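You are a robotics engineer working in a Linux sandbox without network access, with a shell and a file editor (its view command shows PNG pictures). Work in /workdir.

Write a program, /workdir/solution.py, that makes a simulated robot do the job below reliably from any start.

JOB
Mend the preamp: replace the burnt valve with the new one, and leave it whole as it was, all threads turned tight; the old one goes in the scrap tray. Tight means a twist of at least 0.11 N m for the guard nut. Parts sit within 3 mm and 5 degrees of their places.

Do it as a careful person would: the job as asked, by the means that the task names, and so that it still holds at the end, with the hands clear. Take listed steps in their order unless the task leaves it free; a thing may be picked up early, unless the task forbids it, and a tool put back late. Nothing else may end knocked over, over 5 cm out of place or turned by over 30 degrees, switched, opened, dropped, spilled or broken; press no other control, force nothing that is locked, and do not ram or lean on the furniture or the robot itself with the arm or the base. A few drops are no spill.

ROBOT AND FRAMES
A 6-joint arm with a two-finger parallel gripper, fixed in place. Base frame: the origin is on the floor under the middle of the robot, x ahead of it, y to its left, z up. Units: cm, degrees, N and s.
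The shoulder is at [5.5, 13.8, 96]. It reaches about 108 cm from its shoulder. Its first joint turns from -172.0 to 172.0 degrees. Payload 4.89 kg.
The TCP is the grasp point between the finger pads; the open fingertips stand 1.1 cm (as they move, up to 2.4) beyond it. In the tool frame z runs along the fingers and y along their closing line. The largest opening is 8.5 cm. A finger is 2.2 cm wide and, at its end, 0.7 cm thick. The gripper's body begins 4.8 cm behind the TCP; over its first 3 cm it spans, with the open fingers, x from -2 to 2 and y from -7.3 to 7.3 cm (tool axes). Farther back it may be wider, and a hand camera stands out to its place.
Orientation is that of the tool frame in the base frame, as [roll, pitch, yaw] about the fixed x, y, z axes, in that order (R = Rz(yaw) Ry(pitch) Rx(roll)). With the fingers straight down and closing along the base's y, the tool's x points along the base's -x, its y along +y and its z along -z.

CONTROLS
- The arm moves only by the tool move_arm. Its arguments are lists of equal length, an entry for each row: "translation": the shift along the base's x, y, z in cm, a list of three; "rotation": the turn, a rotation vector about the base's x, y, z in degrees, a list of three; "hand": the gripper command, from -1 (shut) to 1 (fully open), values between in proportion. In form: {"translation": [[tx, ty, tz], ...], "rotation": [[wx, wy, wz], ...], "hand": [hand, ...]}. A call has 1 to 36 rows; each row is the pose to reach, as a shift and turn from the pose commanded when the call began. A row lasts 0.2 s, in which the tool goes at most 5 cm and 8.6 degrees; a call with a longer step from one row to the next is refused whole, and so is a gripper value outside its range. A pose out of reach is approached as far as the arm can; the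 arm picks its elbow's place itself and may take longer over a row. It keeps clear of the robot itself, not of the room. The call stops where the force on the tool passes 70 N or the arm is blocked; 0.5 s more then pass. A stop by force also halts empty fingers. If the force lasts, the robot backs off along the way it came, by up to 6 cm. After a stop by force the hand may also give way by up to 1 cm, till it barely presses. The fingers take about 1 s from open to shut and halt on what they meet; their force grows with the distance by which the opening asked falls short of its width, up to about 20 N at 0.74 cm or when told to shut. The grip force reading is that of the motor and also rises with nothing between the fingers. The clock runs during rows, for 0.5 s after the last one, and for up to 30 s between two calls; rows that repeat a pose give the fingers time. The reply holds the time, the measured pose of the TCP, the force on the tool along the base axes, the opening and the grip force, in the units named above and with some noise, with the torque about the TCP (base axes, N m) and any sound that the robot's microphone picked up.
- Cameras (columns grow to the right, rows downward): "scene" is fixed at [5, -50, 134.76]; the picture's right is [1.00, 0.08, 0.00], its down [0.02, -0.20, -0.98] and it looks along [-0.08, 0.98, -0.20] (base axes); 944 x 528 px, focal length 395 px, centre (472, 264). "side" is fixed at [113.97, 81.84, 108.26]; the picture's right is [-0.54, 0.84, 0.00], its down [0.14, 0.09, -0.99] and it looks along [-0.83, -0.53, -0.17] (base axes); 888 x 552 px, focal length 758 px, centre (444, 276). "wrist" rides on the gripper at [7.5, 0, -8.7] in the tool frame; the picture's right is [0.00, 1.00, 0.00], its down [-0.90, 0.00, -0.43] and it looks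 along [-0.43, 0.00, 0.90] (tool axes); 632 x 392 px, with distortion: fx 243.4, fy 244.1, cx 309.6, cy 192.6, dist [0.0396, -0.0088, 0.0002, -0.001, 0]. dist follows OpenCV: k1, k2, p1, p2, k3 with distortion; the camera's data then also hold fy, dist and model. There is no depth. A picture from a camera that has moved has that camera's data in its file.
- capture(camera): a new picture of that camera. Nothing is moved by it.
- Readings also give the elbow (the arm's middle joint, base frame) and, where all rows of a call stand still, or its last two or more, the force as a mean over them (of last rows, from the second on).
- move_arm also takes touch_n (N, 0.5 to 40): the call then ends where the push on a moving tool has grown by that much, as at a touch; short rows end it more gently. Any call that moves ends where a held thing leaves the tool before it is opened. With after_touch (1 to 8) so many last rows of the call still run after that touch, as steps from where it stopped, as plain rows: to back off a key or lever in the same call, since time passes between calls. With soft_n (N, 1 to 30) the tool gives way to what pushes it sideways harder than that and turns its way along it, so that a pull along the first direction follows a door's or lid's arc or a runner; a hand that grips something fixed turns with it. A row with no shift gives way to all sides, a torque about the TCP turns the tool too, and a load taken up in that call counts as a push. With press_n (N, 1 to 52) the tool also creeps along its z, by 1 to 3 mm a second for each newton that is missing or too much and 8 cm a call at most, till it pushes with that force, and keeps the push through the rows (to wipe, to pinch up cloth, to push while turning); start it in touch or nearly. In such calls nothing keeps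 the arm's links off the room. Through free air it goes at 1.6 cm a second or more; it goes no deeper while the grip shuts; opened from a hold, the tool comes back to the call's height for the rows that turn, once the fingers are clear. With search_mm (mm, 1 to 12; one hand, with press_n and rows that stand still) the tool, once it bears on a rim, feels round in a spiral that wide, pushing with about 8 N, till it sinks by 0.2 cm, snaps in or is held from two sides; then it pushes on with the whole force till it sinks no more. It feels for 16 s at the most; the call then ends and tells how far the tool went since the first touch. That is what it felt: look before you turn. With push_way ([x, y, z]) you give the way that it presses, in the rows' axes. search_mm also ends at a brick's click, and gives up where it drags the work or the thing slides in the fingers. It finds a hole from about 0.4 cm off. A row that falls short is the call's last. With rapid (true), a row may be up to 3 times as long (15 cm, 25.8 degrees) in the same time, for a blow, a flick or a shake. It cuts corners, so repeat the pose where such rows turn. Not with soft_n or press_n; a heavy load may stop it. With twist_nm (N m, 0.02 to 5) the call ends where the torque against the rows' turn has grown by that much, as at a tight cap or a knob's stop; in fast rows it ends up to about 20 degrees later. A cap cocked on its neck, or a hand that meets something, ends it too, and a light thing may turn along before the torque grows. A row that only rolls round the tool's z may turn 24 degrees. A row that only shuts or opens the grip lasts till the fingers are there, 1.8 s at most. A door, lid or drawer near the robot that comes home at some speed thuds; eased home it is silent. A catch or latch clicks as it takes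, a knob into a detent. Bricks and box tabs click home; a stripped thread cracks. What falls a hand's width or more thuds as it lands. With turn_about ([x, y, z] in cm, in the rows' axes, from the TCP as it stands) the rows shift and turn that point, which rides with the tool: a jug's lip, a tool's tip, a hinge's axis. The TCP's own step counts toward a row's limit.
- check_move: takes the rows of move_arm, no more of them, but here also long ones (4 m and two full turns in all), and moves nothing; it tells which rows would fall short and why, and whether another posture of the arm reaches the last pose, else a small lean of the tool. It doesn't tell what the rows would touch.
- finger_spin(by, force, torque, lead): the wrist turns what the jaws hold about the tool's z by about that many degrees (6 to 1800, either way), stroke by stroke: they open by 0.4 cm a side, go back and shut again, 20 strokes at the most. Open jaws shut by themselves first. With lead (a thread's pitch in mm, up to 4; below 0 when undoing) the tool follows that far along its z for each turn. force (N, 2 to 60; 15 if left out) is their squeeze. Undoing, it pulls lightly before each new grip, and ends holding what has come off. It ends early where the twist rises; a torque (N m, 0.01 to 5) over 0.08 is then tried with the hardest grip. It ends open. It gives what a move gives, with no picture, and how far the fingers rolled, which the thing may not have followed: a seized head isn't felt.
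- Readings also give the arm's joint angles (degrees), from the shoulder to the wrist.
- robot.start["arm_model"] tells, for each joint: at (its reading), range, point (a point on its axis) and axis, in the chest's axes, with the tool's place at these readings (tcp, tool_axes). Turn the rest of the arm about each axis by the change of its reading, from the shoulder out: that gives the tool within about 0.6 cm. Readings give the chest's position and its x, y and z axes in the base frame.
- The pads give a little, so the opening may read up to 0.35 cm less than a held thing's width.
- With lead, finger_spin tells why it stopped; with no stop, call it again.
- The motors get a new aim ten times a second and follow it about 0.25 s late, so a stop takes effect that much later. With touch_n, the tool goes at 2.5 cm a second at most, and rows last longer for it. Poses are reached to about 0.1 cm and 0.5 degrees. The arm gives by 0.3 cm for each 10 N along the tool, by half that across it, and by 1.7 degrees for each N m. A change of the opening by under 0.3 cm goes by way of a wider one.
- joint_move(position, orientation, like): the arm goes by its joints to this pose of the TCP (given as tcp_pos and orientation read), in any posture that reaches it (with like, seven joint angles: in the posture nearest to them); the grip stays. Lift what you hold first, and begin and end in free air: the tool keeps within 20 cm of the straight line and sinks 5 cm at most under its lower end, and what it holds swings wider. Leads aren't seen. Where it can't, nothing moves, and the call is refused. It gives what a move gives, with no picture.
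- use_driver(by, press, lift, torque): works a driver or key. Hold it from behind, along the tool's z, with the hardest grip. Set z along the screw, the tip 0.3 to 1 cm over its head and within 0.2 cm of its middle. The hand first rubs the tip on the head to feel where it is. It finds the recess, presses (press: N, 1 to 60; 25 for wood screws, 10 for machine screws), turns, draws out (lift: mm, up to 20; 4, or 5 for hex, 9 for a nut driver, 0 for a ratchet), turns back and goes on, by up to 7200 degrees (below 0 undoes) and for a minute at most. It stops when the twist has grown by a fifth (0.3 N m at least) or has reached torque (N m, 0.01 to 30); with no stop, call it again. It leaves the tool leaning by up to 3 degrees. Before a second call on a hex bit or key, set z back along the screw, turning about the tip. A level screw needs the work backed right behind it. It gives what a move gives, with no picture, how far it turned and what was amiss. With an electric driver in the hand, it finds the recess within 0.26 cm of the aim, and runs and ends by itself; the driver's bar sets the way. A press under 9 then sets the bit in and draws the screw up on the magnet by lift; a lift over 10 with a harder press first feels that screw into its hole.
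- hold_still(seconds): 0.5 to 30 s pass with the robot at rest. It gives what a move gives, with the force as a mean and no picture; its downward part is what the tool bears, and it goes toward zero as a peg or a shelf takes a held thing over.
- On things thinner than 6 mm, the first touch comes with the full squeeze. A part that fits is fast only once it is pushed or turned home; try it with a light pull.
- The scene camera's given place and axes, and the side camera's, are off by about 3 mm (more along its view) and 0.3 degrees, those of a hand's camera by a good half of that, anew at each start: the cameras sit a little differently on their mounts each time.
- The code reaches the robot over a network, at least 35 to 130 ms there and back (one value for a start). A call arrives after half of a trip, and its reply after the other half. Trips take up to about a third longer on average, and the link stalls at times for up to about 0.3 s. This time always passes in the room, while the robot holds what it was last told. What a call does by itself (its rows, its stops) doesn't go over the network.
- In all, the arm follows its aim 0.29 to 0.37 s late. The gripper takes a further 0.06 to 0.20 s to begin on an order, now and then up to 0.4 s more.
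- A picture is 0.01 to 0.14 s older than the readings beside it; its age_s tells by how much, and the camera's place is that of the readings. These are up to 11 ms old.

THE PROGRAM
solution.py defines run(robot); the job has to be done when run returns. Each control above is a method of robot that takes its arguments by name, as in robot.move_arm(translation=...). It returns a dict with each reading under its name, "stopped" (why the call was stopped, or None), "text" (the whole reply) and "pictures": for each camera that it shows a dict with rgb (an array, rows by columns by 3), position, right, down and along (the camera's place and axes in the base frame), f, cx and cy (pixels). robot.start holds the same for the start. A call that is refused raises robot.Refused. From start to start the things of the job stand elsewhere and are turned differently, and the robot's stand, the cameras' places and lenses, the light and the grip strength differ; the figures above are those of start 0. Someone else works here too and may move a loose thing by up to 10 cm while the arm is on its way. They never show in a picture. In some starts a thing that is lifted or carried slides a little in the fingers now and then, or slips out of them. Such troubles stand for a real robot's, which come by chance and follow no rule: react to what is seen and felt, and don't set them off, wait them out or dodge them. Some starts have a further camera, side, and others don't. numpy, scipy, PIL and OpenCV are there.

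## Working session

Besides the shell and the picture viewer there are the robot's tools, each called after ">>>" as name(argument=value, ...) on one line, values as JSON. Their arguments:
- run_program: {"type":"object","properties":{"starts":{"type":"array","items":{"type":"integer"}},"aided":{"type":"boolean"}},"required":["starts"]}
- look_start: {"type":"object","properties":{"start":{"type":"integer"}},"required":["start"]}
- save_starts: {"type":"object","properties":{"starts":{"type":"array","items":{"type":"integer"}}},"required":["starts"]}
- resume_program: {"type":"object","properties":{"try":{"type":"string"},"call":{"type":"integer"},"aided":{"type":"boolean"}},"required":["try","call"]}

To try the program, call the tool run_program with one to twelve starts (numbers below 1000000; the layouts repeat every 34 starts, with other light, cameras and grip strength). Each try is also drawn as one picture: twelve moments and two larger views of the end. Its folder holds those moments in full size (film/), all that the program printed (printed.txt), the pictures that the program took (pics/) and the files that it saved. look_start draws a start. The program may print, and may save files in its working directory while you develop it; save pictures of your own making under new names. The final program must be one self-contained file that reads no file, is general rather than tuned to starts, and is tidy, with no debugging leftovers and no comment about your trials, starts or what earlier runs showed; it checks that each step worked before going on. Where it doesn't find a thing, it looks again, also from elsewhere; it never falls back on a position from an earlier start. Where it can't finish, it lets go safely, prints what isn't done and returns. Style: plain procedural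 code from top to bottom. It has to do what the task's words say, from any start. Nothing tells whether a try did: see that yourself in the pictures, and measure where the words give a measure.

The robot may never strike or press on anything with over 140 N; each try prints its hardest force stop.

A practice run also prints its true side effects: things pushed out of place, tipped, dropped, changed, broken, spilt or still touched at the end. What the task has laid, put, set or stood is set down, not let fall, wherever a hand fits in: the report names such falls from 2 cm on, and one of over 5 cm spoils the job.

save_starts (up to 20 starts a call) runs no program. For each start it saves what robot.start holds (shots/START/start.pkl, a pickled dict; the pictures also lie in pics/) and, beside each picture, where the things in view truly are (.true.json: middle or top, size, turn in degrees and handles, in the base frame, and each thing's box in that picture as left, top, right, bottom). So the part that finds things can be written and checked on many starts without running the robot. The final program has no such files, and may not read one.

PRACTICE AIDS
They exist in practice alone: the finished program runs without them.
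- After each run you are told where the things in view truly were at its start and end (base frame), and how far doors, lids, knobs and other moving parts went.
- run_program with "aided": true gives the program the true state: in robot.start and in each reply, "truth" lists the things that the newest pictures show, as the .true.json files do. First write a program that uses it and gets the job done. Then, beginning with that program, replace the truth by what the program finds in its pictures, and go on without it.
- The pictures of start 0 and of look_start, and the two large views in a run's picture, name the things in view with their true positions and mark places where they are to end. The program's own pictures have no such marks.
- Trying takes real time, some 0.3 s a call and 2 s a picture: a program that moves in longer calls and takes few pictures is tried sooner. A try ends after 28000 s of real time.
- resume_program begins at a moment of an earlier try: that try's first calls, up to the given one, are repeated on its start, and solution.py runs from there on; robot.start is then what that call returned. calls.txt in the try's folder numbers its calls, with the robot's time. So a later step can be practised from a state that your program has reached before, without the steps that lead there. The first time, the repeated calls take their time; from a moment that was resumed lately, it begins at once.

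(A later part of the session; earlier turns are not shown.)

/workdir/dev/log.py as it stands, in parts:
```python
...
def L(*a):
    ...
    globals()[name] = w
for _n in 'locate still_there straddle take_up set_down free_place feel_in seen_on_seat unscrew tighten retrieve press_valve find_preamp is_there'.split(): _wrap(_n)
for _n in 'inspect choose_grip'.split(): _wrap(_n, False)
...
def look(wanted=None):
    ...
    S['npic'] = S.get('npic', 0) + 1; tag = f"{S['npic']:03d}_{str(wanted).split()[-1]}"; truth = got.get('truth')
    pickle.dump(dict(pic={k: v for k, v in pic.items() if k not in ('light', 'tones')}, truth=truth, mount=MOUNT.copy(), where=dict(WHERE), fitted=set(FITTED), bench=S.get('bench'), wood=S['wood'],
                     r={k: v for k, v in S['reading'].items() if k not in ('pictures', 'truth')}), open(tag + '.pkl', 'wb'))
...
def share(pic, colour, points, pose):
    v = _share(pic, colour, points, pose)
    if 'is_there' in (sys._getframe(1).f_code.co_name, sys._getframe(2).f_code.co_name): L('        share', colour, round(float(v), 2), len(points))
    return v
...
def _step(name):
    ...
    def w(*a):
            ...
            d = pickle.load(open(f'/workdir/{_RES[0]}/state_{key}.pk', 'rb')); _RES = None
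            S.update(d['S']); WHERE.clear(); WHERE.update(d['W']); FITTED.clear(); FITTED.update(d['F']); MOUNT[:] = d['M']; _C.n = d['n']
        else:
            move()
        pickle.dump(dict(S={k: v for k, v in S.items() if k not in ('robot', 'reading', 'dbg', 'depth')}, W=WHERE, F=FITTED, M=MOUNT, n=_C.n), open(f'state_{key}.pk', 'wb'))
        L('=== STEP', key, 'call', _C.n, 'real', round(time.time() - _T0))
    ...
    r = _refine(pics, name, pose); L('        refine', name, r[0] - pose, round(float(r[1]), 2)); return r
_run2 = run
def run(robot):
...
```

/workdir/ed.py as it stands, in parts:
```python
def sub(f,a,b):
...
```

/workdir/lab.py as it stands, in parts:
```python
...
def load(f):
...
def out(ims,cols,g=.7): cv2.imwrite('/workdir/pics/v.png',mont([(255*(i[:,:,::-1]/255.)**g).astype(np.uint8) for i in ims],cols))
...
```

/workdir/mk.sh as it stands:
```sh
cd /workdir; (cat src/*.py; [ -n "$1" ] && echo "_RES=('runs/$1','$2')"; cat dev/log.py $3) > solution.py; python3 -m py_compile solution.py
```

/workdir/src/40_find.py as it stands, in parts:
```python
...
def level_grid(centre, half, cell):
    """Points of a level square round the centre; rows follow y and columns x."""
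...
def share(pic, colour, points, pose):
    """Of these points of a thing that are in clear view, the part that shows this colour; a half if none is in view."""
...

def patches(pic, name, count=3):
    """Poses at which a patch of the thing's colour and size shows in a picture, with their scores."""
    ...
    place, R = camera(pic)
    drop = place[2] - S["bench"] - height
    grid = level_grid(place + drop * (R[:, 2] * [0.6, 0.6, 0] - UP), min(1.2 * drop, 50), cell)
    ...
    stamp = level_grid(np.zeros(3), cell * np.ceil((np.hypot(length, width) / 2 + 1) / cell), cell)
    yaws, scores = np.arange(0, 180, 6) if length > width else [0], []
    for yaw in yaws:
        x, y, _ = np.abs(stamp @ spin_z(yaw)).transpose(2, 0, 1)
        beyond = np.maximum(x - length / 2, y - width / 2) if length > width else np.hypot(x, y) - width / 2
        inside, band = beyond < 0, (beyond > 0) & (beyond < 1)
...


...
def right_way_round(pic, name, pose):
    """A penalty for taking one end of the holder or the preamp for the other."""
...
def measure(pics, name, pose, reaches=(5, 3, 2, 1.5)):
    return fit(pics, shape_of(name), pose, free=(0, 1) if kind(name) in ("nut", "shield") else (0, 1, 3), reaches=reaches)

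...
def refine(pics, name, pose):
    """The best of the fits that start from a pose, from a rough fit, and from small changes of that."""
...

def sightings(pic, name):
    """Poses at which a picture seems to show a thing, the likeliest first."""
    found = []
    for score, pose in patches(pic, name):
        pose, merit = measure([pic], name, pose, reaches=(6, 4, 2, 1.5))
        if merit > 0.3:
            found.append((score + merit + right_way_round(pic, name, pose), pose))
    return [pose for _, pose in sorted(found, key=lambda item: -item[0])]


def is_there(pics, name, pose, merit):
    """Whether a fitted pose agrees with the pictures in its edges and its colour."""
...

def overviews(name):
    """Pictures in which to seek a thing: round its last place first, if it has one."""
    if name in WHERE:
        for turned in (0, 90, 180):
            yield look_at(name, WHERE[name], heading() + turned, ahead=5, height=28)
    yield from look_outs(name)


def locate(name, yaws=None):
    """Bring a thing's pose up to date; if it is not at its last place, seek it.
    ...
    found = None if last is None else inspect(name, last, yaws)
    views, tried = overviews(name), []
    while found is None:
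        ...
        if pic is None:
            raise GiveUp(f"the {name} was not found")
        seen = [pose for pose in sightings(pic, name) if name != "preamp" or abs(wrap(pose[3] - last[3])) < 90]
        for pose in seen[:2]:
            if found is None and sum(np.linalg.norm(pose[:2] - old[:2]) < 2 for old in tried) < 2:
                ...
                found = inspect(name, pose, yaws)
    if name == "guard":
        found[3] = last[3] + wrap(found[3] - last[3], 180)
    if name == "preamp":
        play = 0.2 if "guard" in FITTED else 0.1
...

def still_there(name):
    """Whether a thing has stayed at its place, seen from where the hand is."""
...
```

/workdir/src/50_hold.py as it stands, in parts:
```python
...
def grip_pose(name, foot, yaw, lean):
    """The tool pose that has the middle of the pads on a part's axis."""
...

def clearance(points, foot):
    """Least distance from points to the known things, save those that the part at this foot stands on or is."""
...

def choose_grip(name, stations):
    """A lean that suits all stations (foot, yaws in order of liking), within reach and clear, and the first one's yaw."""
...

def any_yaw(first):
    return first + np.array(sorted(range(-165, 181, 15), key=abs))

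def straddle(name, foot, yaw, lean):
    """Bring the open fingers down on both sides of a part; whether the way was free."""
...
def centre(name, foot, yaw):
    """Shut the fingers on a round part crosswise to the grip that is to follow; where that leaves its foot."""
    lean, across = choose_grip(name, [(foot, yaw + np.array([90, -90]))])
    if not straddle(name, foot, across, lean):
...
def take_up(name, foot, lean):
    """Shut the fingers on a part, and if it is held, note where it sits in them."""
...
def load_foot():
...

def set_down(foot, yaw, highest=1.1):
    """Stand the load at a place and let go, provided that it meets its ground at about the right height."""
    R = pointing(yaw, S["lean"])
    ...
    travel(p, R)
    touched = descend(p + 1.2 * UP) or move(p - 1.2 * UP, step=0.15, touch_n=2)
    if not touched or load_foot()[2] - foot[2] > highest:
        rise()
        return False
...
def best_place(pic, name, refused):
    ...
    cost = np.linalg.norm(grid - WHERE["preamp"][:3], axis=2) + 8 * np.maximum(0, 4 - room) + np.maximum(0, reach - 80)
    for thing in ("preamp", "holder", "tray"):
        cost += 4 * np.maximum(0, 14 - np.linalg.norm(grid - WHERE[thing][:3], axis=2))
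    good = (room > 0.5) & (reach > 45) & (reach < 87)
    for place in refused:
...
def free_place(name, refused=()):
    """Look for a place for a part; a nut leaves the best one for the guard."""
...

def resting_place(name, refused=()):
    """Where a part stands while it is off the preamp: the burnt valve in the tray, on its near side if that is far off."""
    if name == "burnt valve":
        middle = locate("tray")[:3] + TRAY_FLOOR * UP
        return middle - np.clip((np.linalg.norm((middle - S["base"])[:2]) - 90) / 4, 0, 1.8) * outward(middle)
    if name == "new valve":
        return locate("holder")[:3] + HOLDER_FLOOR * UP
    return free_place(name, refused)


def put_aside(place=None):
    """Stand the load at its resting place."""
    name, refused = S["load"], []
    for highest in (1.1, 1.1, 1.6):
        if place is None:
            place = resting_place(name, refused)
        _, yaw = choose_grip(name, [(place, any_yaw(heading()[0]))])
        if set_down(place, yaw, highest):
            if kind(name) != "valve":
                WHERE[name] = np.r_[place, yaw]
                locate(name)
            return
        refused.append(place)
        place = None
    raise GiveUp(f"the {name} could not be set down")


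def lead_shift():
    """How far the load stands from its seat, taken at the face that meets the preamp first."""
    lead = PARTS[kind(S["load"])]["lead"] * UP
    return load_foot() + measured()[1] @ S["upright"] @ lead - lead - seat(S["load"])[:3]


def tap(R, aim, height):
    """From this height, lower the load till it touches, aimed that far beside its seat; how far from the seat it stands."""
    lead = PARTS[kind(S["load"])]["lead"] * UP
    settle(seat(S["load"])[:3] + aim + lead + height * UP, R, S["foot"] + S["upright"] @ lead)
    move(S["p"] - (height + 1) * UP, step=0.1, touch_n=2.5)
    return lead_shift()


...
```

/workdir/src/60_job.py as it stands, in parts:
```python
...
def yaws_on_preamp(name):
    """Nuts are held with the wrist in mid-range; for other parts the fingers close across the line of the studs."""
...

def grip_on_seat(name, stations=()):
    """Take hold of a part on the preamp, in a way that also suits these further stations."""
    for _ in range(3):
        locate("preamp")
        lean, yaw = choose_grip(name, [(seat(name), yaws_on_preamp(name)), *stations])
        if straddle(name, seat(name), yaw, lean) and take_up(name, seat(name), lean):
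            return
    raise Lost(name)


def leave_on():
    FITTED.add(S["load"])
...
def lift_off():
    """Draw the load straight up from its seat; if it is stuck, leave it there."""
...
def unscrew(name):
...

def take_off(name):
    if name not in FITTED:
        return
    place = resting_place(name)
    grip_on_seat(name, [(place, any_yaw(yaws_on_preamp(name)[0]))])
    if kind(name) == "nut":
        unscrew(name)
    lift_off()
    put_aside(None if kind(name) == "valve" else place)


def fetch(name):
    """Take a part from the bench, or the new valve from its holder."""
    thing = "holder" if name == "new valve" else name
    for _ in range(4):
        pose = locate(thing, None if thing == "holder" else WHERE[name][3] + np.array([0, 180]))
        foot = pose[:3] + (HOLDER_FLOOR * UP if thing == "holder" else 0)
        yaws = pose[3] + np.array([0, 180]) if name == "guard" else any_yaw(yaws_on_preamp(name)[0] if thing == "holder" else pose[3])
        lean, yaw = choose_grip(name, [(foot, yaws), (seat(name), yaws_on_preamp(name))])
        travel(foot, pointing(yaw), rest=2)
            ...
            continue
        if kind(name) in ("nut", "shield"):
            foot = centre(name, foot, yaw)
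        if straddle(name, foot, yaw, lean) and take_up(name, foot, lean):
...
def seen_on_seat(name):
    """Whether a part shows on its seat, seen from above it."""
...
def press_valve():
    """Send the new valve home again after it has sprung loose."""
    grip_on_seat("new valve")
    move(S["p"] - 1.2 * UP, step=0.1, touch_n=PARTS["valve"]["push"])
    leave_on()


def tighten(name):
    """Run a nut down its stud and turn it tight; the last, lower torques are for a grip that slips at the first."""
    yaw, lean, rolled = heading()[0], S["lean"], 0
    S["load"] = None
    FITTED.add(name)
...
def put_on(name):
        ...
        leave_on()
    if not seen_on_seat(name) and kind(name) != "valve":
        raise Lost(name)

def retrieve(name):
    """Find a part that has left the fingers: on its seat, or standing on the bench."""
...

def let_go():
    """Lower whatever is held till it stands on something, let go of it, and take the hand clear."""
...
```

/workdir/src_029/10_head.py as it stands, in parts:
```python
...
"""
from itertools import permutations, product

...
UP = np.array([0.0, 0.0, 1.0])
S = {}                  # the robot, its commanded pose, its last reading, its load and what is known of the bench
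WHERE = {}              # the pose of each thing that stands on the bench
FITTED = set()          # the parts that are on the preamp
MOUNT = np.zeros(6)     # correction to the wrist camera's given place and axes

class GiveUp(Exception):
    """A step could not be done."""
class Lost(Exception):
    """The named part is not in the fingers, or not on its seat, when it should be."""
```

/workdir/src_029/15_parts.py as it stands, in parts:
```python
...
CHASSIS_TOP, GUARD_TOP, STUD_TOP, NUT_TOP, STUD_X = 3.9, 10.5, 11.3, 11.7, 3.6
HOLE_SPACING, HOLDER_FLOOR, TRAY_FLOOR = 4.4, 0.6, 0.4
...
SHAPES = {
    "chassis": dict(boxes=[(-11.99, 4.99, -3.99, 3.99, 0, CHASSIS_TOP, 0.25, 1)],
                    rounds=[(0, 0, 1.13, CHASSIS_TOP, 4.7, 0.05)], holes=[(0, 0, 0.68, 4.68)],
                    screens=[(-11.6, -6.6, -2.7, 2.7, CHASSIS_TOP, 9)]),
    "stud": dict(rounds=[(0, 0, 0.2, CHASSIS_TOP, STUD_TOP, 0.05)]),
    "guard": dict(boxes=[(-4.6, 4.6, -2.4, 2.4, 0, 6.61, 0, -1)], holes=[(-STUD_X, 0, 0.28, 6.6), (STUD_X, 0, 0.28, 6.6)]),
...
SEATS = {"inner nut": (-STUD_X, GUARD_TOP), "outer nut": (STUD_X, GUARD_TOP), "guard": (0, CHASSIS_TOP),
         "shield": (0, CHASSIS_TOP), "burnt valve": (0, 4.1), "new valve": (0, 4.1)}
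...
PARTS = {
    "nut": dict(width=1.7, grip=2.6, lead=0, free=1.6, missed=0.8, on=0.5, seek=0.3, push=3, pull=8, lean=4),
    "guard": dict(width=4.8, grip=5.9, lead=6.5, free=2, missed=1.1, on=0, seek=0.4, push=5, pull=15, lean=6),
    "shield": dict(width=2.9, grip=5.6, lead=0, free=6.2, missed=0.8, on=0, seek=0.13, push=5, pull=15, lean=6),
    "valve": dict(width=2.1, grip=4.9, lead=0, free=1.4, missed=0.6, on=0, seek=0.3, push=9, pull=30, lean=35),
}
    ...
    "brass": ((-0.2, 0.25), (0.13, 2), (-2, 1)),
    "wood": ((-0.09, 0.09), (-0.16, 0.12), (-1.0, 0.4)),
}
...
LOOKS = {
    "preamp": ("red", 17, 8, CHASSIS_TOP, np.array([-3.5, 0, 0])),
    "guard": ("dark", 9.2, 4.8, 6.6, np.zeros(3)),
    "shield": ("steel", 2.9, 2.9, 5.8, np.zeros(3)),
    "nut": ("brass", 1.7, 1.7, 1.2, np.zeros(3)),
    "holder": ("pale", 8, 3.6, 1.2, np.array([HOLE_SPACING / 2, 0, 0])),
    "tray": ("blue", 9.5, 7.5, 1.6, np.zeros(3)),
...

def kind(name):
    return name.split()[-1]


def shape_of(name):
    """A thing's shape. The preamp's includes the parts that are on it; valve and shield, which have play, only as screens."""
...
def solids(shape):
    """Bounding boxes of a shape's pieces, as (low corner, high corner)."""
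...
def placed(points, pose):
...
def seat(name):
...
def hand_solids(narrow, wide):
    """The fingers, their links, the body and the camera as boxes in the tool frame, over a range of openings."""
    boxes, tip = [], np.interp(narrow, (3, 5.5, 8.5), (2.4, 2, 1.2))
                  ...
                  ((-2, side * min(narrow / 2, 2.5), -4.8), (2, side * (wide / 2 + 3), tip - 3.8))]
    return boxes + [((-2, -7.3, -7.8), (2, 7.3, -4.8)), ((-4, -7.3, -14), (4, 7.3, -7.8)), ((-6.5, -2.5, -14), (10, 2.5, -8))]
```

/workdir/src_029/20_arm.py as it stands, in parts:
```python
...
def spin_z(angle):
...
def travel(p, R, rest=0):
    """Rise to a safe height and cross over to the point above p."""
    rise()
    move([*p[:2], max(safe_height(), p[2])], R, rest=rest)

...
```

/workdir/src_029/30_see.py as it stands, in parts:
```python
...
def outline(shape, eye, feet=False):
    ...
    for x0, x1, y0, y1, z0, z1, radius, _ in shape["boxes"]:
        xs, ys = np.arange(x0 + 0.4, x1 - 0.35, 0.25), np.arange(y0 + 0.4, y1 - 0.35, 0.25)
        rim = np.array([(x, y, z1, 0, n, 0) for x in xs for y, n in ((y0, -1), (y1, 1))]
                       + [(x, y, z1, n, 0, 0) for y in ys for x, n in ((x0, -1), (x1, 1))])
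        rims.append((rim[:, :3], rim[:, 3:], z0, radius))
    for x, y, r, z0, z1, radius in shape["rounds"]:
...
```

View /workdir/pics/v.png

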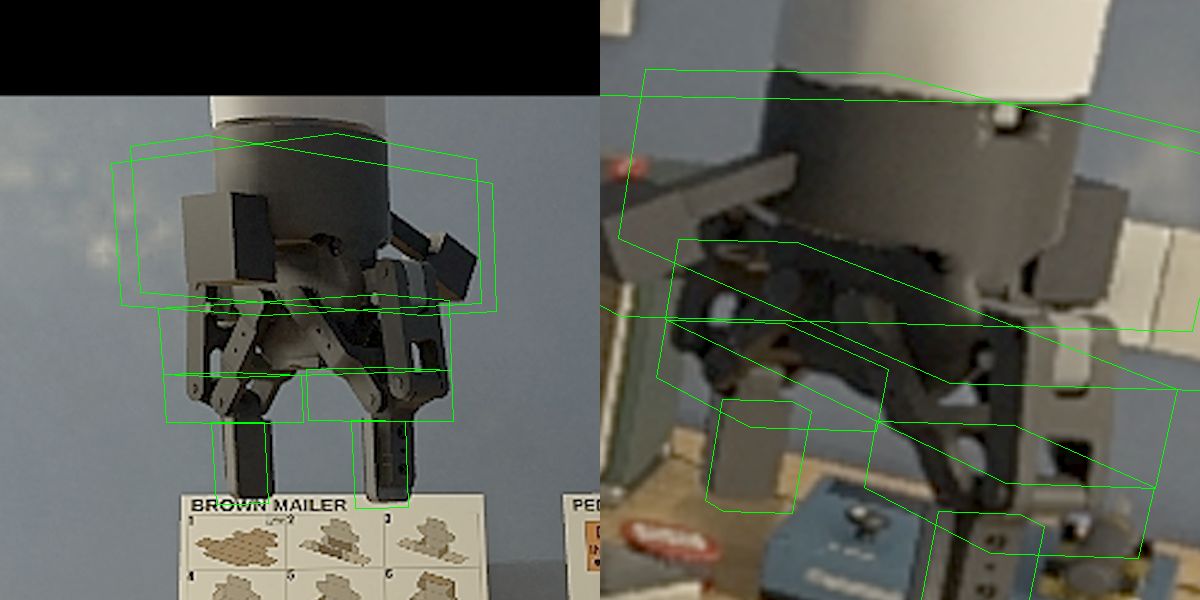

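```bash
cd /workdir && python3 t21.py runs/030* | sort -k2,3 -s | grep -v "guard\|valve"; for s in 46 14 36 49; do awk '/STEP put_on:shield/,/STEP put_on:guard/' runs/030_start$s/log.txt | grep "\*\|refine pre\|locate pre\|straddle\|measure" | cut -c1-170; echo; done
```

```text
030_start10 inner nut  inhand [-0.02 -0.03] tap [0.07 0.06] sum [0.05 0.04] n 3
030_start14 inner nut  inhand [0.   0.01] tap [-0.04  0.08] sum [-0.03  0.09] n 3
030_start19 inner nut  inhand [-0.01 -0.01] tap [-0.04 -0.05] sum [-0.05 -0.05] n 3
030_start36 inner nut  inhand [-0.03  0.01] tap [0.02 0.05] sum [-0.01  0.06] n 3
030_start41 inner nut  inhand [-0.04  0.01] tap [-0.01 -0.03] sum [-0.05 -0.02] n 3
030_start43 inner nut  inhand [-0.01 -0.03] tap [-0.04  0.03] sum [-0.06  0.  ] n 3
030_start46 inner nut  inhand [0.03 0.01] tap [-0.06 -0.01] sum [-0.03 -0.  ] n 3
030_start49 inner nut  inhand [0.02 0.  ] tap [0.05 0.06] sum [0.07 0.06] n 3
030_start10 outer nut  inhand [ 0.   -0.01] tap [0.04 0.02] sum [0.04 0.01] n 3
030_start14 outer nut  inhand [0.01 0.01] tap [0.02 0.06] sum [0.03 0.07] n 3
030_start19 outer nut  inhand [-0.04 -0.04] tap [ 0.   -0.05] sum [-0.03 -0.1 ] n 4
030_start36 outer nut  inhand [0.03 0.01] tap [0.04 0.04] sum [0.07 0.04] n 4
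030_start41 outer nut  inhand [0.02 0.01] tap [ 0.01 -0.07] sum [ 0.03 -0.06] n 3
030_start43 outer nut  inhand [-0.   -0.02] tap [0.08 0.06] sum [0.08 0.04] n 4
030_start46 outer nut  inhand [ 0.01 -0.03] tap [ 0.02 -0.02] sum [ 0.03 -0.05] n 4
030_start49 outer nut  inhand [-0.04  0.01] tap [0.05 0.05] sum [0.01 0.05] n 3
030_start10 shield cal inhand [ 0.01 -0.  ] tap [-0.   -0.05] sum [ 0.01 -0.05] n 2
030_start13 shield cal inhand [ 0.06 -0.02] tap [-0.09  0.04] sum [-0.03  0.02] n 2
030_start14 shield cal inhand [-0.    0.01] tap [ 0.03 -0.03] sum [ 0.03 -0.02] n 4
030_start18 shield cal inhand [-0.02  0.  ] tap [ 0.   -0.07] sum [-0.02 -0.07] n 2
030_start19 shield cal inhand [ 0.04 -0.01] tap [-0.14 -0.01] sum [-0.1  -0.02] n 2
030_start36 shield cal inhand [-0.01 -0.01] tap [ 0.07 -0.04] sum [ 0.06 -0.05] n 4
030_start41 shield cal inhand [-0.04 -0.03] tap [-0.02 -0.01] sum [-0.06 -0.04] n 2
030_start43 shield cal inhand [0.03 0.01] tap [0.09 0.05] sum [0.12 0.07] n 2
030_start46 shield cal inhand [0.01 0.  ] tap [0.04 0.1 ] sum [0.05 0.1 ] n 6
030_start49 shield cal inhand [-0.03  0.03] tap [ 0.1  -0.07] sum [ 0.07 -0.04] n 4
  773.5         measure shield [0.02 0.09 0.   0.  ] 0.84
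  790.8 straddle shield [81.21 43.2  75.98] 39.88 0.00 -> True
  813.8 straddle shield [81.2  43.22 75.98] -50.12 0.00 -> True
  827.4         refine preamp [-0.04  0.    0.   -0.13] 0.88
  827.4 locate preamp -> [ 53.72  47.39  75.98 -49.85]
  856.3       * TOUCH pop [53.69, 47.47, 85.61] [180.0, 0.0, 130.0] F [-0.5, -0.1, 1.0] w 2.89  foot [-0.04  0.1   0.11]
  857.8       * TOUCH  [53.65, 47.44, 85.61] [179.8, 0.1, 130.0] F [-0.5, -0.5, 0.7] w 2.89  foot [-0.06  0.07  0.11]
  877.4       * TOUCH  [82.28, 40.35, 81.64] [179.9, 0.2, -145.2] F [0.6, -0.4, 0.5] w 2.89  
  891.7         refine preamp [-0.04 -0.    0.   -0.17] 0.8
  891.7   locate preamp -> [ 53.72  47.39  75.98 -49.85]
  901.5   straddle new valve [ 53.72  47.39  80.08 -49.85] -49.85 0.00 -> True
  903.4       *  snap [53.75, 47.4, 84.91] [-179.7, -0.2, 130.1] F [2.6, 0.9, 0.1] w 2.06  
  905.1       * TOUCH  [53.75, 47.41, 84.91] [-179.7, -0.1, 130.1] F [1.0, -1.8, 0.7] w 2.06  foot [ 0.01  0.01 -0.  ]
  920.3         measure shield [0.01 0.01 0.   0.  ] 0.82
  937.8 straddle shield [82.22 40.36 75.98] 125.00 0.00 -> True
  956.2 straddle shield [82.25 40.38 75.98] 35.00 0.00 -> True
  968.8         refine preamp [-0.03  0.01  0.   -0.12] 0.89
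  968.8 locate preamp -> [ 53.72  47.39  75.98 -49.85]
  991.0       * TOUCH  [53.65, 47.35, 86.28] [180.0, 0.2, 130.0] F [-0.6, -0.4, 0.7] w 2.88  foot [-0.08 -0.02  0.81]
  998.5       * TOUCH  [53.79, 47.45, 85.57] [-180.0, 0.0, 130.4] F [0.1, -1.2, 0.4] w 2.88  foot [0.05 0.09 0.1 ]
  999.9       * TOUCH  [53.84, 47.43, 85.57] [-180.0, 0.0, 130.4] F [-0.4, -0.2, 0.5] w 2.88  foot [0.1  0.07 0.1 ]
 1004.5         measure shield [0.14 0.1  0.   0.  ] 0.94

  750.4         measure shield [-0.01  0.03  0.    0.  ] 0.81
  766.6 straddle shield [83.24 10.54 75.96] 43.91 0.00 -> True
  786.1 straddle shield [83.26 10.52 75.96] -46.09 0.00 -> True
  799.6         refine preamp [-0.02 -0.04  0.   -0.19] 0.78
  799.6 locate preamp -> [ 62.35  38.7   75.96 -44.86]
  827.8       * TOUCH  [62.35, 38.66, 86.23] [-179.8, 0.0, 135.1] F [0.2, -0.8, 0.5] w 2.88  foot [-0.01 -0.05  0.82]
  838.3       * TOUCH  [62.4, 38.66, 86.22] [179.9, 0.1, 135.1] F [-0.1, -0.5, 0.3] w 2.88  foot [ 0.06 -0.03  0.81]
  844.9       * TOUCH  [62.35, 38.7, 85.43] [-179.7, -0.2, 135.1] F [-0.4, -0.1, 0.2] w 2.88  foot [-0.04 -0.    0.02]
  846.4       * TOUCH  [62.34, 38.76, 85.44] [-179.7, -0.2, 135.1] F [0.8, -0.1, 0.1] w 2.88  foot [-0.05  0.06  0.03]
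  851.0         measure shield [-0.06 -0.01  0.    0.  ] 0.91

  769.2         measure shield [-0.03  0.08  0.    0.  ] 0.76
  786.3 straddle shield [40.34 63.45 75.97] 60.68 0.00 -> True
  803.4 straddle shield [40.3  63.48 75.97] -29.32 0.00 -> True
  816.5         refine preamp [-0.01 -0.    0.    0.05] 0.73
  816.5 locate preamp -> [ 61.8   44.93  75.97 -30.52]
  842.8       * TOUCH  [61.81, 44.93, 86.27] [179.6, -0.1, 149.3] F [0.1, -0.6, 1.2] w 2.86  foot [0.02 0.04 0.79]
  853.4       * TOUCH  [61.83, 44.88, 86.29] [-179.7, 0.1, 149.3] F [-0.3, -0.2, 0.4] w 2.86  foot [ 0.02 -0.07  0.81]
  859.8       * TOUCH  [61.74, 44.91, 85.48] [180.0, -0.2, 149.7] F [0.6, -0.3, -0.1] w 2.86  foot [-0.08 -0.    0.  ]
  861.6       * TOUCH  [61.71, 44.88, 85.48] [180.0, -0.2, 149.7] F [-0.1, 0.7, 1.4] w 2.86  foot [-0.11 -0.03  0.  ]
  866.1         measure shield [-0.01 -0.02  0.    0.  ] 0.94

  793.1         measure shield [ 0.01 -0.02  0.    0.  ] 0.86
  806.2 straddle shield [85.3  16.19 75.99] 66.06 0.00 -> True
  823.6 straddle shield [85.27 16.2  75.99] -23.94 0.00 -> True
  837.4         refine preamp [-0.02 -0.01  0.   -0.38] 0.8
  837.4 locate preamp -> [ 80.26  43.7   75.99 -23.94]
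  860.0       * TOUCH  [80.33, 43.67, 86.24] [180.0, 0.0, 156.2] F [0.5, -0.3, 0.6] w 2.81  foot [ 0.01 -0.    0.81]
  867.4       * TOUCH  [80.35, 43.67, 86.25] [-179.9, 0.0, 156.2] F [0.3, 0.1, 0.3] w 2.81  foot [ 0.03 -0.01  0.82]
  873.0       * TOUCH  [80.19, 43.65, 85.45] [179.9, 0.0, 155.7] F [-0.4, -0.4, 0.2] w 2.81  foot [-0.12 -0.02  0.02]
  874.4       * TOUCH  [80.18, 43.66, 85.45] [179.9, 0.0, 155.7] F [0.0, 0.6, 0.6] w 2.81  foot [-0.13 -0.01  0.02]
  879.1         measure shield [-0.07 -0.13  0.    0.  ] 1.0
```

```bash
cd /workdir && cat > t22.py <<'E'
from lab import *
import sys
ims=[]
for r in ['030_start14','030_start19','030_start36','030_start43']:
    n=0
    for nm in ('burnt valve','new valve'):
      got=[]
      for f in sorted(glob.glob(f'runs/{r}/*.pkl')):
        d=pickle.load(open(f,'rb'))
        for t in d['truth'] or []:
            if t['name']==nm and t['centre'][2]<80:
                p=d['pic']; MOUNT[:]=d['mount']; c=np.array(t['centre']); uv=project(p,c); v=camera(p)[0]-c; dist=np.linalg.norm(v)
                if 40<uv[0]<590 and 30<uv[1]<230: got.append((dist,np.degrees(np.arccos(v[2]/dist)),f,uv,p))
      got.sort(key=lambda g:g[0]); sel=[min(got,key=lambda g:g[1]+g[0]),min(got,key=lambda g:g[0]-g[1]*.5)] if got else []
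      for dist,a,f,uv,p in sel:
        s=dist/243*28; o=uv-110/s
        im=cv2.warpAffine(p['rgb'],np.array([[s,0,-o[0]*s],[0,s,-o[1]*s]]),(220,220),flags=cv2.INTER_CUBIC)
        cv2.putText(im,f'{r[9:]} {nm[:3]} {dist:.0f} {a:.0f}',(3,14),0,.45,(255,255,0),1); ims.append(im)
out(ims,4)
E
python3 t22.py
```

```text
(no output)
```

View /workdir/pics/v.png

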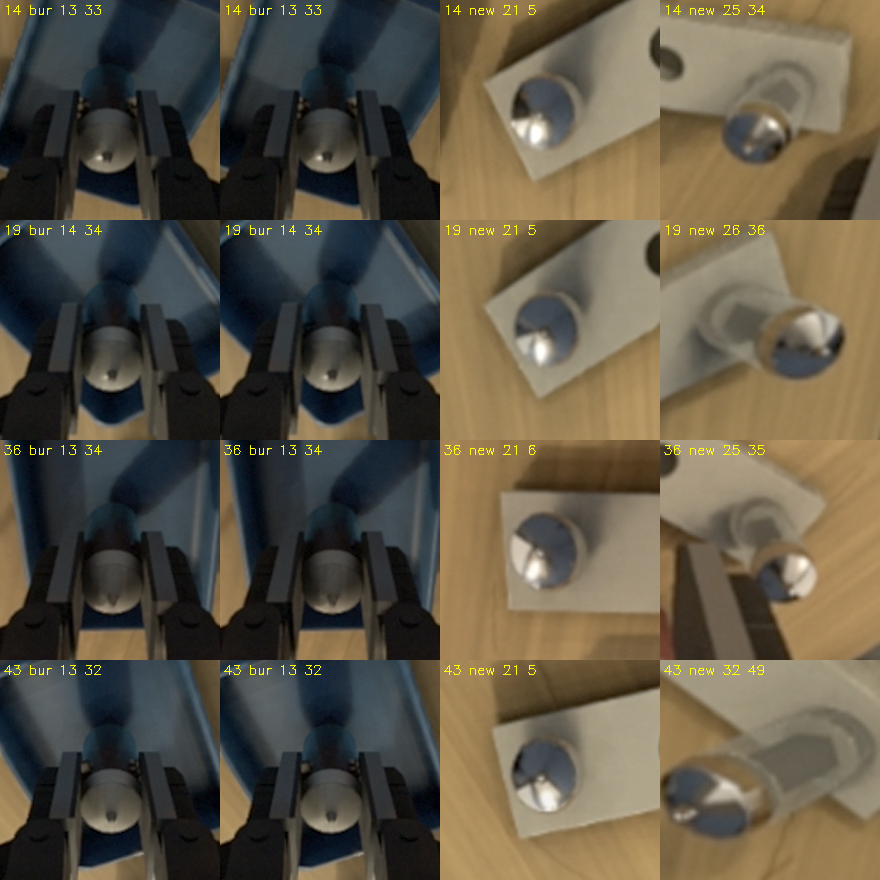

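```bash
cd /workdir && cp -r src src_030 && python3 - <<'E'
from ed import sub
sub('src/10_head.py','''MOUNT = np.zeros(6) ''','''LIES = {}               # the way in which a part that has toppled lies
MOUNT = np.zeros(6) ''')
sub('src/15_parts.py','''    "wood": ((-0.09''','''    "glass": ((-2, -0.07), (-2, -0.15), (-3, 2)),
    "wood": ((-0.09''')
sub('src/15_parts.py','''    "holder": ("pale", 8''','''    "valve": ("glass", 2.1, 2.1, 4.6, np.zeros(3)),
    "holder": ("pale", 8''')
sub('src/15_parts.py','''

def kind(name):
    return name.split()[-1]
''','''# The ways in which a part can topple: its length, width and height then, and the radius of its long edges.
TOPPLED = {"lying nut": (1.2, 1.64, 1.64, 0.82), "lying shield": (5.8, 2.86, 2.86, 1.43), "lying valve": (4.2, 2.1, 2.1, 1.05),
           "lying guard": (9.2, 6.6, 4.8, 0), "upended guard": (6.6, 4.8, 9.2, 0)}
for way, (length, width, height, radius) in TOPPLED.items():
    SHAPES[way] = dict(boxes=[(-length / 2, length / 2, -width / 2, width / 2, 0, height, radius, 0)])
    LOOKS[way] = (LOOKS[way.split()[1]][0], length, width, height, np.zeros(3))
    PARTS[way] = dict(width=width, grip=max(2.6, height - 0.7), lean=12)


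def kind(name):
    return LIES.get(name) or name.split()[-1]
''')
sub('src/15_parts.py','''    return boxes + [((-2, -7.3, -7.8), (2, 7.3, -4.8)), ((-4, -7.3, -14), (4, 7.3, -7.8)), ((-6.5, -2.5, -14), (10, 2.5, -8))]''',
'''    return boxes + [((-2, -7.3, -7.8), (2, 7.3, -4.8)), ((-4, -7.3, -14), (4, 7.3, -7.8)),
                    ((-6.5, -2.5, -14), (10, 2.5, -8)), ((-4, -4, -22), (4, 4, -14))]''')
sub('src/15_parts.py','"""The fingers, their links, the body and the camera as','"""The fingers, their links, the body, the camera and the wrist as')
sub('src/30_see.py','''        xs, ys = np.arange(x0 + 0.4, x1 - 0.35, 0.25), np.arange(y0 + 0.4, y1 - 0.35, 0.25)
        rim = np.array([(x, y, z1, 0, n, 0) for x in xs for y, n in ((y0, -1), (y1, 1))]
                       + [(x, y, z1, n, 0, 0) for y in ys for x, n in ((x0, -1), (x1, 1))])
        rims.append((rim[:, :3], rim[:, 3:], z0, radius))''','''        gap = min(0.25, (x1 - x0) / 10)
        xs, ys = (np.arange(low + 1.6 * gap, high - 1.4 * gap, gap) for low, high in ((x0, x1), (y0, y1)))
        rim = np.array([(x, y, z1, 0, n, 0, radius) for x in xs for y, n in ((y0, -1), (y1, 1))]
                       + [(x, y, z1, n, 0, 0, min(radius, 0.25)) for y in ys for x, n in ((x0, -1), (x1, 1))])
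        rims.append((rim[:, :3], rim[:, 3:6], z0, rim[:, 6:]))''')

# finding
sub('src/40_find.py','''def patches(pic, name, count=3):''','''def patches(pic, name, ground, count=3):''')
sub('src/40_find.py','''    drop = place[2] - S["bench"] - height''','''    drop = place[2] - S["bench"] - ground - height''')
sub('src/40_find.py','''np.arange(0, 180, 6) if length > width else [0], []''','''np.arange(0, 180, 6) if length != width else [0], []''')
sub('src/40_find.py','''y - width / 2) if length > width else''','''y - width / 2) if length != width else''')
sub('src/40_find.py','''free=(0, 1) if kind(name) in ("nut", "shield") else''','''free=(0, 1) if kind(name) in ("nut", "shield", "valve") else''')
sub('src/40_find.py','''def sightings(pic, name):
    """Poses at which a picture seems to show a thing, the likeliest first."""
    found = []
    for score, pose in patches(pic, name):
        pose, merit = measure([pic], name, pose, reaches=(6, 4, 2, 1.5))
        if merit > 0.3:
            found.append((score + merit + right_way_round(pic, name, pose), pose))
    return [pose for _, pose in sorted(found, key=lambda item: -item[0])]
''','''def sightings(pic, name, ground=0.0):
    """Poses at which a picture seems to show a thing, with their scores, the likeliest first."""
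    found = []
    for score, pose in patches(pic, name, ground):
        pose, merit = measure([pic], name, pose, reaches=(6, 4, 2, 1.5))
        if merit > 0.3:
            found.append((score + merit + right_way_round(pic, name, pose), pose))
    return sorted(found, key=lambda item: -item[0])
''')
sub('src/40_find.py','''def overviews(name):
    """Pictures in which to seek a thing: round its last place first, if it has one."""
    if name in WHERE:
        for turned in (0, 90, 180):
            yield look_at(name, WHERE[name], heading() + turned, ahead=5, height=28)
    yield from look_outs(name)
''','''def overviews(name, last):
    """Pictures in which to seek a thing: round its last place first, if it has one."""
    if last is not None:
        for turned in (0, 90, 180):
            yield look_at(name, last, heading() + turned, ahead=5, height=28)
    yield from look_outs(name)
''')
sub('src/40_find.py','''    views, tried = overviews(name), []''','''    views, tried = overviews(name, last), []''')
sub('src/40_find.py','''            raise GiveUp(f"the {name} was not found")
        seen = [pose for pose in sightings(pic, name) if name != "preamp" or abs(wrap(pose[3] - last[3])) < 90]
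        for pose in seen[:2]:''','''            raise Lost(name) if name in SEATS else GiveUp(f"the {name} was not found")
        seen = [pose for _, pose in sightings(pic, name) if last is None or np.linalg.norm(pose[:2] - last[:2]) < 25]
        for pose in [pose for pose in seen if name != "preamp" or abs(wrap(pose[3] - last[3])) < 90][:2]:''')
sub('src/40_find.py','''    if name == "guard":
        found[3] = last[3] + wrap(found[3] - last[3], 180)
''','''    if name in SEATS:
        found[3] = last[3] + wrap(found[3] - last[3], 180)
''')
sub('src/40_find.py','''def still_there(name):''','''def ground_under(point):
    """Height over the bench of the highest known thing under a point."""
    tops = [0.0]
    for name, pose in WHERE.items():
        local = ((point[:3] - pose[:3]) @ spin_z(pose[3]))[:2]
        tops += [high[2] for low, high in solids(shape_of(name)) if (low[:2] < local).all() and (local < high[:2]).all()]
    return max(tops)


def fallen_sightings(pic, name, spot, radius):
    """Sightings near a spot of a part in any way that it can lie, on the bench or on the preamp, the likeliest first."""
    found = []
    for way in [None] + [way for way in TOPPLED if way.endswith(name.split()[-1])]:
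        LIES[name] = way
        for ground in (0, CHASSIS_TOP, GUARD_TOP)[:2 + ("guard" in FITTED)]:
            found += [(score, way, pose) for score, pose in sightings(pic, name, ground)
                      if np.linalg.norm(pose[:2] - spot[:2]) < radius and abs(ground_under(pose) - ground) < 0.3]
    return sorted(found, key=lambda item: -item[0])


def find_fallen(name, spot):
    """Seek a part round a spot and note how it lies; its pose, pointing as nearly as it can like the spot's."""
    for pic in overviews("preamp", spot):
        for _, _, rough in fallen_sightings(pic, name, spot, 30)[:3]:
            close = look_at("preamp", rough, heading(), height=rough[2] - S["bench"] + 14)
            for _, LIES[name], pose in fallen_sightings(close, name, rough, 4)[:1]:
                pose, merit = refine([close], name, pose)
                if is_there([close], name, pose, merit):
                    _, length, width, _, _ = LOOKS[kind(name)]
                    return np.r_[pose[:3], spot[3] + (length != width) * wrap(pose[3] - spot[3], 180)]
    raise GiveUp(f"the {name} was not found after it fell")


def upside_down(name, pose):
    """Whether a guard or shield that stands on the bench fails to show the holes in its top."""
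    holes = dict(shape_of(name), boxes=[], rounds=[])
    pics = [look_at("preamp", pose, heading() + turned) for turned in (0, 90)]
    return name in ("guard", "shield") and fit(pics, holes, pose, free=(0, 1), reaches=(1.5,))[1] < 0.5


def still_there(name):''')

# handling
s=open('src/50_hold.py').read()
a=s.index('def choose_grip'); b=s.index('def any_yaw')
s=s[:a]+'''def grip_cost(name, foot, yaw, lean):
    """How poorly a grip suits: without bound if it is out of reach, if the hand has no room or if the wrist would hang low."""
    part = PARTS[kind(name)]
    p, R = grip_pose(name, foot, yaw, lean)
    if not reachable(p + 1.2 * UP, R, 0.15) or R[:, 2] @ outward(p) > 0.58:
        return np.inf
    hand = hand_points(part["width"]) @ R.T
    top = np.r_[p[:2], S["bench"] + NUT_TOP + 1.2 + part["grip"]]
    room = min(clearance(within_reach(q, R) + hand, foot) for q in (p, (p + top) / 2))
    return np.inf if room < 0.2 else 0.6 * np.linalg.norm(within_reach(top, R) - top) + 3 * max(0, 1.5 - room)


def choose_grip(name, stations):
    """A lean that suits all stations (foot, yaws in order of liking), and the first one's yaw."""
    most = PARTS[kind(name)]["lean"]
    least, choice = np.inf, None
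    for lean in [S["lean"]] if S["load"] else [most * k / 6 for k in sorted(range(-6, 7), key=abs)]:
        total = 1.4 * abs(lean) / most
        if total < least:
            picks = [min((grip_cost(name, foot, yaw, lean) + 0.01 * rank, yaw) for rank, yaw in enumerate(yaws))
                     for foot, yaws in stations]
            total += sum(pick[0] for pick in picks)
            if total < least:
                least, choice = total, (lean, picks[0][1])
    if choice is None:
        raise GiveUp(f"there is no way to get at the {name} or its place")
    return choice


'''+s[b:]
s=s.replace('''def clearance(points, foot):''','''@lru_cache
def hand_points(width):
    """Points all over the hand, in the tool frame, as it opens and shuts on this width."""
    points = []
    for box in hand_solids(width, width + 2):
        grid = np.array(list(product(*[np.linspace(a, b, int(abs(b - a)) + 2) for a, b in zip(*box)])))
        points.append(grid[((grid == box[0]) | (grid == box[1])).any(1)])
    return np.vstack(points)


def clearance(points, foot):''')
open('src/50_hold.py','w').write(s)
sub('src/10_head.py','from itertools','from functools import lru_cache\nfrom itertools')
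sub('src/50_hold.py','''[(foot, yaw + np.array([90, -90]))])''','''[(foot, yaw + np.array([90, -90, 60, -60, 0]))])''')
sub('src/50_hold.py','''    if not touched or load_foot()[2] - foot[2] > highest:
        rise()''','''    if not touched or load_foot()[2] - foot[2] > highest or (ground and not still_there(ground)):
        rise()''')
sub('src/50_hold.py','''def set_down(foot, yaw, highest=1.1):
    """Stand the load at a place and let go, provided that it meets its ground at about the right height."""''','''def set_down(foot, yaw, highest=1.1, ground=None):
    """Stand the load at a place and let go, provided that it meets its ground there, at about the right height."""''')
sub('src/50_hold.py','''move(p - 1.2 * UP, step=0.15, touch_n=2)''','''move(p - 2 * UP, step=0.15, touch_n=2)''')
sub('src/50_hold.py','''    for thing in ("preamp", "holder", "tray"):
        cost += 4 * np.maximum(0, 14 - np.linalg.norm(grid - WHERE[thing][:3], axis=2))
''','''    for tall in (WHERE["preamp"][:3], placed(np.array([-9, 0, 0]), WHERE["preamp"]), WHERE["holder"][:3], WHERE["tray"][:3]):
        cost += 4 * np.maximum(0, 14 - np.linalg.norm(grid - tall, axis=2))
''')
s=open('src/50_hold.py').read()
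a=s.index('def resting_place'); b=s.index('def lead_shift')
s=s[:a]+'''def resting_place(name, refused=()):
    """Where a part stands while it is off the preamp: the burnt valve in the tray, on its near side if that is far off."""
    if name != "burnt valve":
        return free_place(name, refused)
    middle = locate("tray")[:3] + TRAY_FLOOR * UP
    return middle - np.clip((np.linalg.norm((middle - S["base"])[:2]) - 90) / 4, 0, 1.8) * outward(middle)


def put_aside(place=None, yaws=None):
    """Stand the load at its resting place, and note where, with the tool's yaw."""
    name, refused = S["load"], []
    for highest in (1.1, 1.1, 1.6):
        if place is None:
            place = resting_place(name, refused)
        _, yaw = choose_grip(name, [(place, any_yaw(heading()[0]) if yaws is None else yaws)])
        if set_down(place, yaw, highest, "tray" if name == "burnt valve" else None):
            if name != "burnt valve":
                WHERE[name] = np.r_[place, yaw]
            return
        refused.append(place)
        place = None
    raise GiveUp(f"the {name} could not be set down")


def tip_over(name, pose):
    """Give a part a quarter turn that raises the end to which its pose points; whether the hand could get at it.

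    The hand leans by 45 degrees one way to take it and the other way to set it down; its camera is low where the grip is high.
    """
    _, length, width, height, _ = LOOKS[kind(name)]
    along, lean = spin_z(pose[3])[:, 0], 45 if height <= length else -45
    yaw = pose[3] + 180 * (lean < 0)
    pads = pose[:3] + max(length / 2 - 1.5, 0.3) * along + max(height - 1.5, 1.7) * UP
    foot = pads - (PARTS[kind(name)]["grip"] - 1.4) * UP
    if grip_cost(name, foot, yaw, lean) == np.inf:
        return False
    place = free_place(name)
    if not (straddle(name, foot, yaw, lean) and take_up(name, pose[:3] + height / 2 * UP - length / 2 * along, -lean)):
        return False
    put_aside(place)
    WHERE[name][3] += 180 * (lean < 0)
    return True


def bring_out(name, pose):
    """Lift a part from above and set it down with room about it, lying across the arm's reach."""
    place = resting_place(name)
    across = posture(place, pointing(0))[1] + np.array([90, -90, 70, -70, 110, -110])
    yaws = any_yaw(heading()[0]) if kind(name) in ("nut", "shield", "valve") else pose[3] + np.array([0, 180])
    lean, yaw = choose_grip(name, [(pose, yaws), (place, across)])
    if straddle(name, pose, yaw, lean) and take_up(name, pose, lean):
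        put_aside(place, across)
        if name in WHERE:
            WHERE[name][3] += pose[3] - yaw


'''+s[b:]
open('src/50_hold.py','w').write(s)
E
python3 - <<'E'
s=open('/workdir/src/60_job.py').read()
a=s.index('def grip_on_seat'); b=s.index('def leave_on')
s=s[:a]+'''def grip_on_seat(name, stations=()):
    """Take hold of a part on the preamp, in a way that also suits these further stations; whether it is held."""
    lean, yaw = choose_grip(name, [(seat(name), yaws_on_preamp(name)), *stations])
    return straddle(name, seat(name), yaw, lean) and take_up(name, seat(name), lean)


'''+s[b:]
a=s.index('def take_off'); b=s.index('def fetch')
s=s[:a]+'''def take_off(name):
    if name not in FITTED:
        return
    place = resting_place(name)
    for _ in range(3):
        locate("preamp")
        if grip_on_seat(name, [(place, any_yaw(yaws_on_preamp(name)[0]))]):
            break
    else:
        raise Lost(name)
    if kind(name) == "nut":
        unscrew(name)
    lift_off()
    put_aside(place)
    if name in WHERE:
        locate(name)


'''+s[b:]
s=s.replace('''    thing = "holder" if name == "new valve" else name''','''    thing = name if name in WHERE else "holder"''')
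s=s.replace('''        if kind(name) in ("nut", "shield"):
            foot = centre''','''        if thing not in ("guard", "holder"):
            foot = centre''')
s=s.replace('''    grip_on_seat("new valve")
    move(S["p"] - 1.2 * UP, step=0.1, touch_n=PARTS["valve"]["push"])
    leave_on()''','''    locate("preamp")
    if not grip_on_seat("new valve"):
        raise Lost("new valve")
    move(S["p"] - 1.2 * UP, step=0.1, touch_n=PARTS["valve"]["push"])
    leave_on()''')
s=s.replace('''    if not seen_on_seat(name) and kind(name) != "valve":''','''    if not seen_on_seat(name):''')
a=s.index('def retrieve'); b=s.index('def let_go')
s=s[:a]+'''def in_tray():
    """Whether something lies on the tray's floor."""
    pose = locate("tray")
    floor = level_grid(UP, 1, 0.05).reshape(-1, 3) * [4, 3, TRAY_FLOOR]
    return share(look("tray"), "blue", floor, pose) < 0.95


def retrieve(name):
    """Find a part that has left the fingers, and stand it upright on the bench; the burnt valve goes in the tray."""
    spot = WHERE.pop(name, np.r_[measured()[0], heading()[0]])
    FITTED.discard(name)
    LIES.pop(name, None)
    if np.linalg.norm(spot[:2] - seat(name)[:2]) < 4 and grip_on_seat(name):
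        lift_off()
        put_aside()
        spot = WHERE.pop(name, spot)
    for _ in range(9):
        if name == "burnt valve" and in_tray():
            return
        pose = WHERE[name] = find_fallen(name, spot)
        if name == "burnt valve" or pose[2] > S["bench"] + 1:
            bring_out(name, pose)
        elif not LIES[name] and not upside_down(name, pose):
            return
        elif not tip_over(name, pose):
            bring_out(name, pose)
        spot = WHERE.pop(name, spot)
    raise GiveUp(f"the {name} could not be stood up again")


def persist(step, name):
    """Do a step, and after a mishap set things right and try it again."""
    lost = None
    for tries_left in range(5, -1, -1):
        try:
            if lost:
                retrieve(lost)
                lost = None
            return step(name)
        except Lost as part:
            lost = str(part)
        except GiveUp:
            if S["load"] or lost or tries_left < 3:
                raise
            rise()
    raise GiveUp(f"the {lost} keeps slipping")


'''+s[b:]
open('/workdir/src/60_job.py','w').write(s)
E
cd /workdir && python3 -c "from lab import *; print(len(hand_points(2.1)))"
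```

```text
2308
```

```bash
cd /workdir && python3 - <<'E'
from ed import sub
sub('src/50_hold.py','''    if not reachable(p + 1.2 * UP, R, 0.15) or R[:, 2] @ outward(p) > 0.58:
        return np.inf''','''    wrist = p[2] - S["hand"] * R[2, 2] - S["wrist"] * max(0, R[:, 2] @ outward(p))
    if not reachable(p + 1.2 * UP, R, 0.15) or wrist < S["bench"] + NUT_TOP + 5.5:
        return np.inf''')
sub('src/50_hold.py','''    across = posture(place, pointing(0))[1] + np.array([90, -90, 70, -70, 110, -110])
''','')
sub('src/50_hold.py','''(place, across)])''','''(place, sideways(place))])''')
sub('src/50_hold.py','''put_aside(place, across)''','''put_aside(place, sideways(place))''')
sub('src/50_hold.py','''def straddle(''','''def sideways(place):
    """Yaws, led by those that point across the arm's reach, where the hand can lean far both ways."""
    across = posture(place, pointing(0))[1] + np.array([90, -90])
    return np.r_[across, any_yaw(across[0])]


def straddle(''')
sub('src/50_hold.py','''    put_aside(place)
    WHERE[name][3] += 180''','''    put_aside(place, sideways(place))
    WHERE[name][3] += 180''')
sub('src/20_arm.py','''    """Rise to a safe height and cross over to the point above p."""
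    rise()
    move([*p[:2], max(safe_height(), p[2])], R, rest=rest)''','''    """Rise to a safe height and cross over to the point above p, gently if there is a load."""
    rise()
    move([*p[:2], max(safe_height(), p[2])], R, step=CARRY if S["load"] else 3.5, rest=rest)''')
sub('src/10_head.py','UP = np','CARRY = 1.0\nUP = np')
sub('src/60_job.py','''        tighten(name)
    else:
        leave_on()
    if not''','''        return tighten(name)
    leave_on()
    if not''')
sub('src/60_job.py','''    for _ in range(9):
        if name == "burnt valve" and in_tray():
            return
        pose = WHERE[name] = find_fallen(name, spot)
        if name == "burnt valve" or pose[2] > S["bench"] + 1:
            bring_out(name, pose)
        elif not LIES[name] and not upside_down(name, pose):
            return
        elif not tip_over(name, pose):
            bring_out(name, pose)
        spot = WHERE.pop(name, spot)
''','''    elif name == "burnt valve" and np.linalg.norm(spot[:2] - WHERE["tray"][:2]) < 7 and in_tray():
        return
    for _ in range(9):
        pose = WHERE[name] = find_fallen(name, spot)
        if name == "burnt valve" or pose[2] > S["bench"] + 1:
            bring_out(name, pose)
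        elif not LIES[name] and not upside_down(name, pose):
            return
        elif not tip_over(name, pose):
            bring_out(name, pose)
        if name not in WHERE:
            return
        spot = WHERE.pop(name)
''')
sub('src/60_job.py','''        lift_off()
        put_aside()
        spot = WHERE.pop(name, spot)
    elif name ==''','''        lift_off()
        return put_aside()
    if name ==''')
sub('dev/log.py',"retrieve press_valve find_preamp is_there'","retrieve press_valve find_preamp is_there find_fallen upside_down tip_over bring_out in_tray centre'")
sub('dev/log.py',"'is_there' in (","{'is_there','in_tray'} & set((")
sub('dev/log.py',"sys._getframe(2).f_code.co_name): L","sys._getframe(2).f_code.co_name)): L")
sub('dev/log.py',"fitted=set(FITTED),","fitted=set(FITTED), lies=dict(LIES),")
sub('dev/log.py',"W=WHERE,","W=WHERE, LI=LIES,")
sub('dev/log.py',"MOUNT[:] = d['M'];","MOUNT[:] = d['M']; LIES.update(d.get('LI', {}));")
sub('dev/log.py',"_run2 = run","""_fsi = fallen_sightings
def fallen_sightings(pic, name, spot, radius):
    r = _fsi(pic, name, spot, radius)
    tr = [(t['centre'], t['yaw'], t['tilt']) for t in _C.last.get('truth') or [] if t['name'].split()[-1] == name.split()[-1] and np.linalg.norm(np.array(t['centre'][:2]) - spot[:2]) < 25 and (t['name'] == name or 'valve' not in name)]
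    L('        fallen', [f'{s:.2f} {w} {p.round(1)}' for s, w, p in r[:4]], 'TRUE', tr); return r
_run2 = run""")
E
cat > dev/drop.py <<'E'

# ---- dev: drops made by opening the fingers in mid-carry
_rng = None; _DONE = {}
_tr = travel
def travel(p, R, rest=0):
    global _rng, CARRY
    if _rng is None: _rng = np.random.default_rng(int(S['robot'].start['pictures']['wrist']['rgb'].sum()))
    name = S['load']
    if name and name not in _DONE and np.linalg.norm((p - S['p'])[:2]) > 8 and 'inner' not in name:
        _DONE[name] = 1; rise(); speed = _rng.choice([1.0, 3.5]); f = _rng.uniform(0.55, 0.9) if name != 'new valve' else _rng.uniform(0.35, 0.6)
        q = np.r_[p[:2], S['p'][2]]; d = np.linalg.norm(q - S['p']); n = max(1, int(round(f * d / speed))); u = unit(q - S['p']) * speed
        w = PARTS[kind(name)]['width']; hands = [-1.0] * n + [min(1, (w + 2) / 4.25 - 1)] * 3
        r = note(S['robot'].move_arm(translation=[(u * (k + 1)).tolist() for k in range(n + 3)][-36:], rotation=[[0, 0, 0]] * len(hands), hand=hands))
        L('!!! DROP', name, 'speed', speed); fingers(0)
    _tr(p, R, rest)
_ps = persist
def persist(step, name):
    try: _ps(step, name)
    except (GiveUp, Lost):
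        if S['load']: raise
        rise(); LIES.clear()
    if name == 'new valve': raise GiveUp('enough')
E
./mk.sh "" "" dev/drop.py
```

```text
(no output)
```

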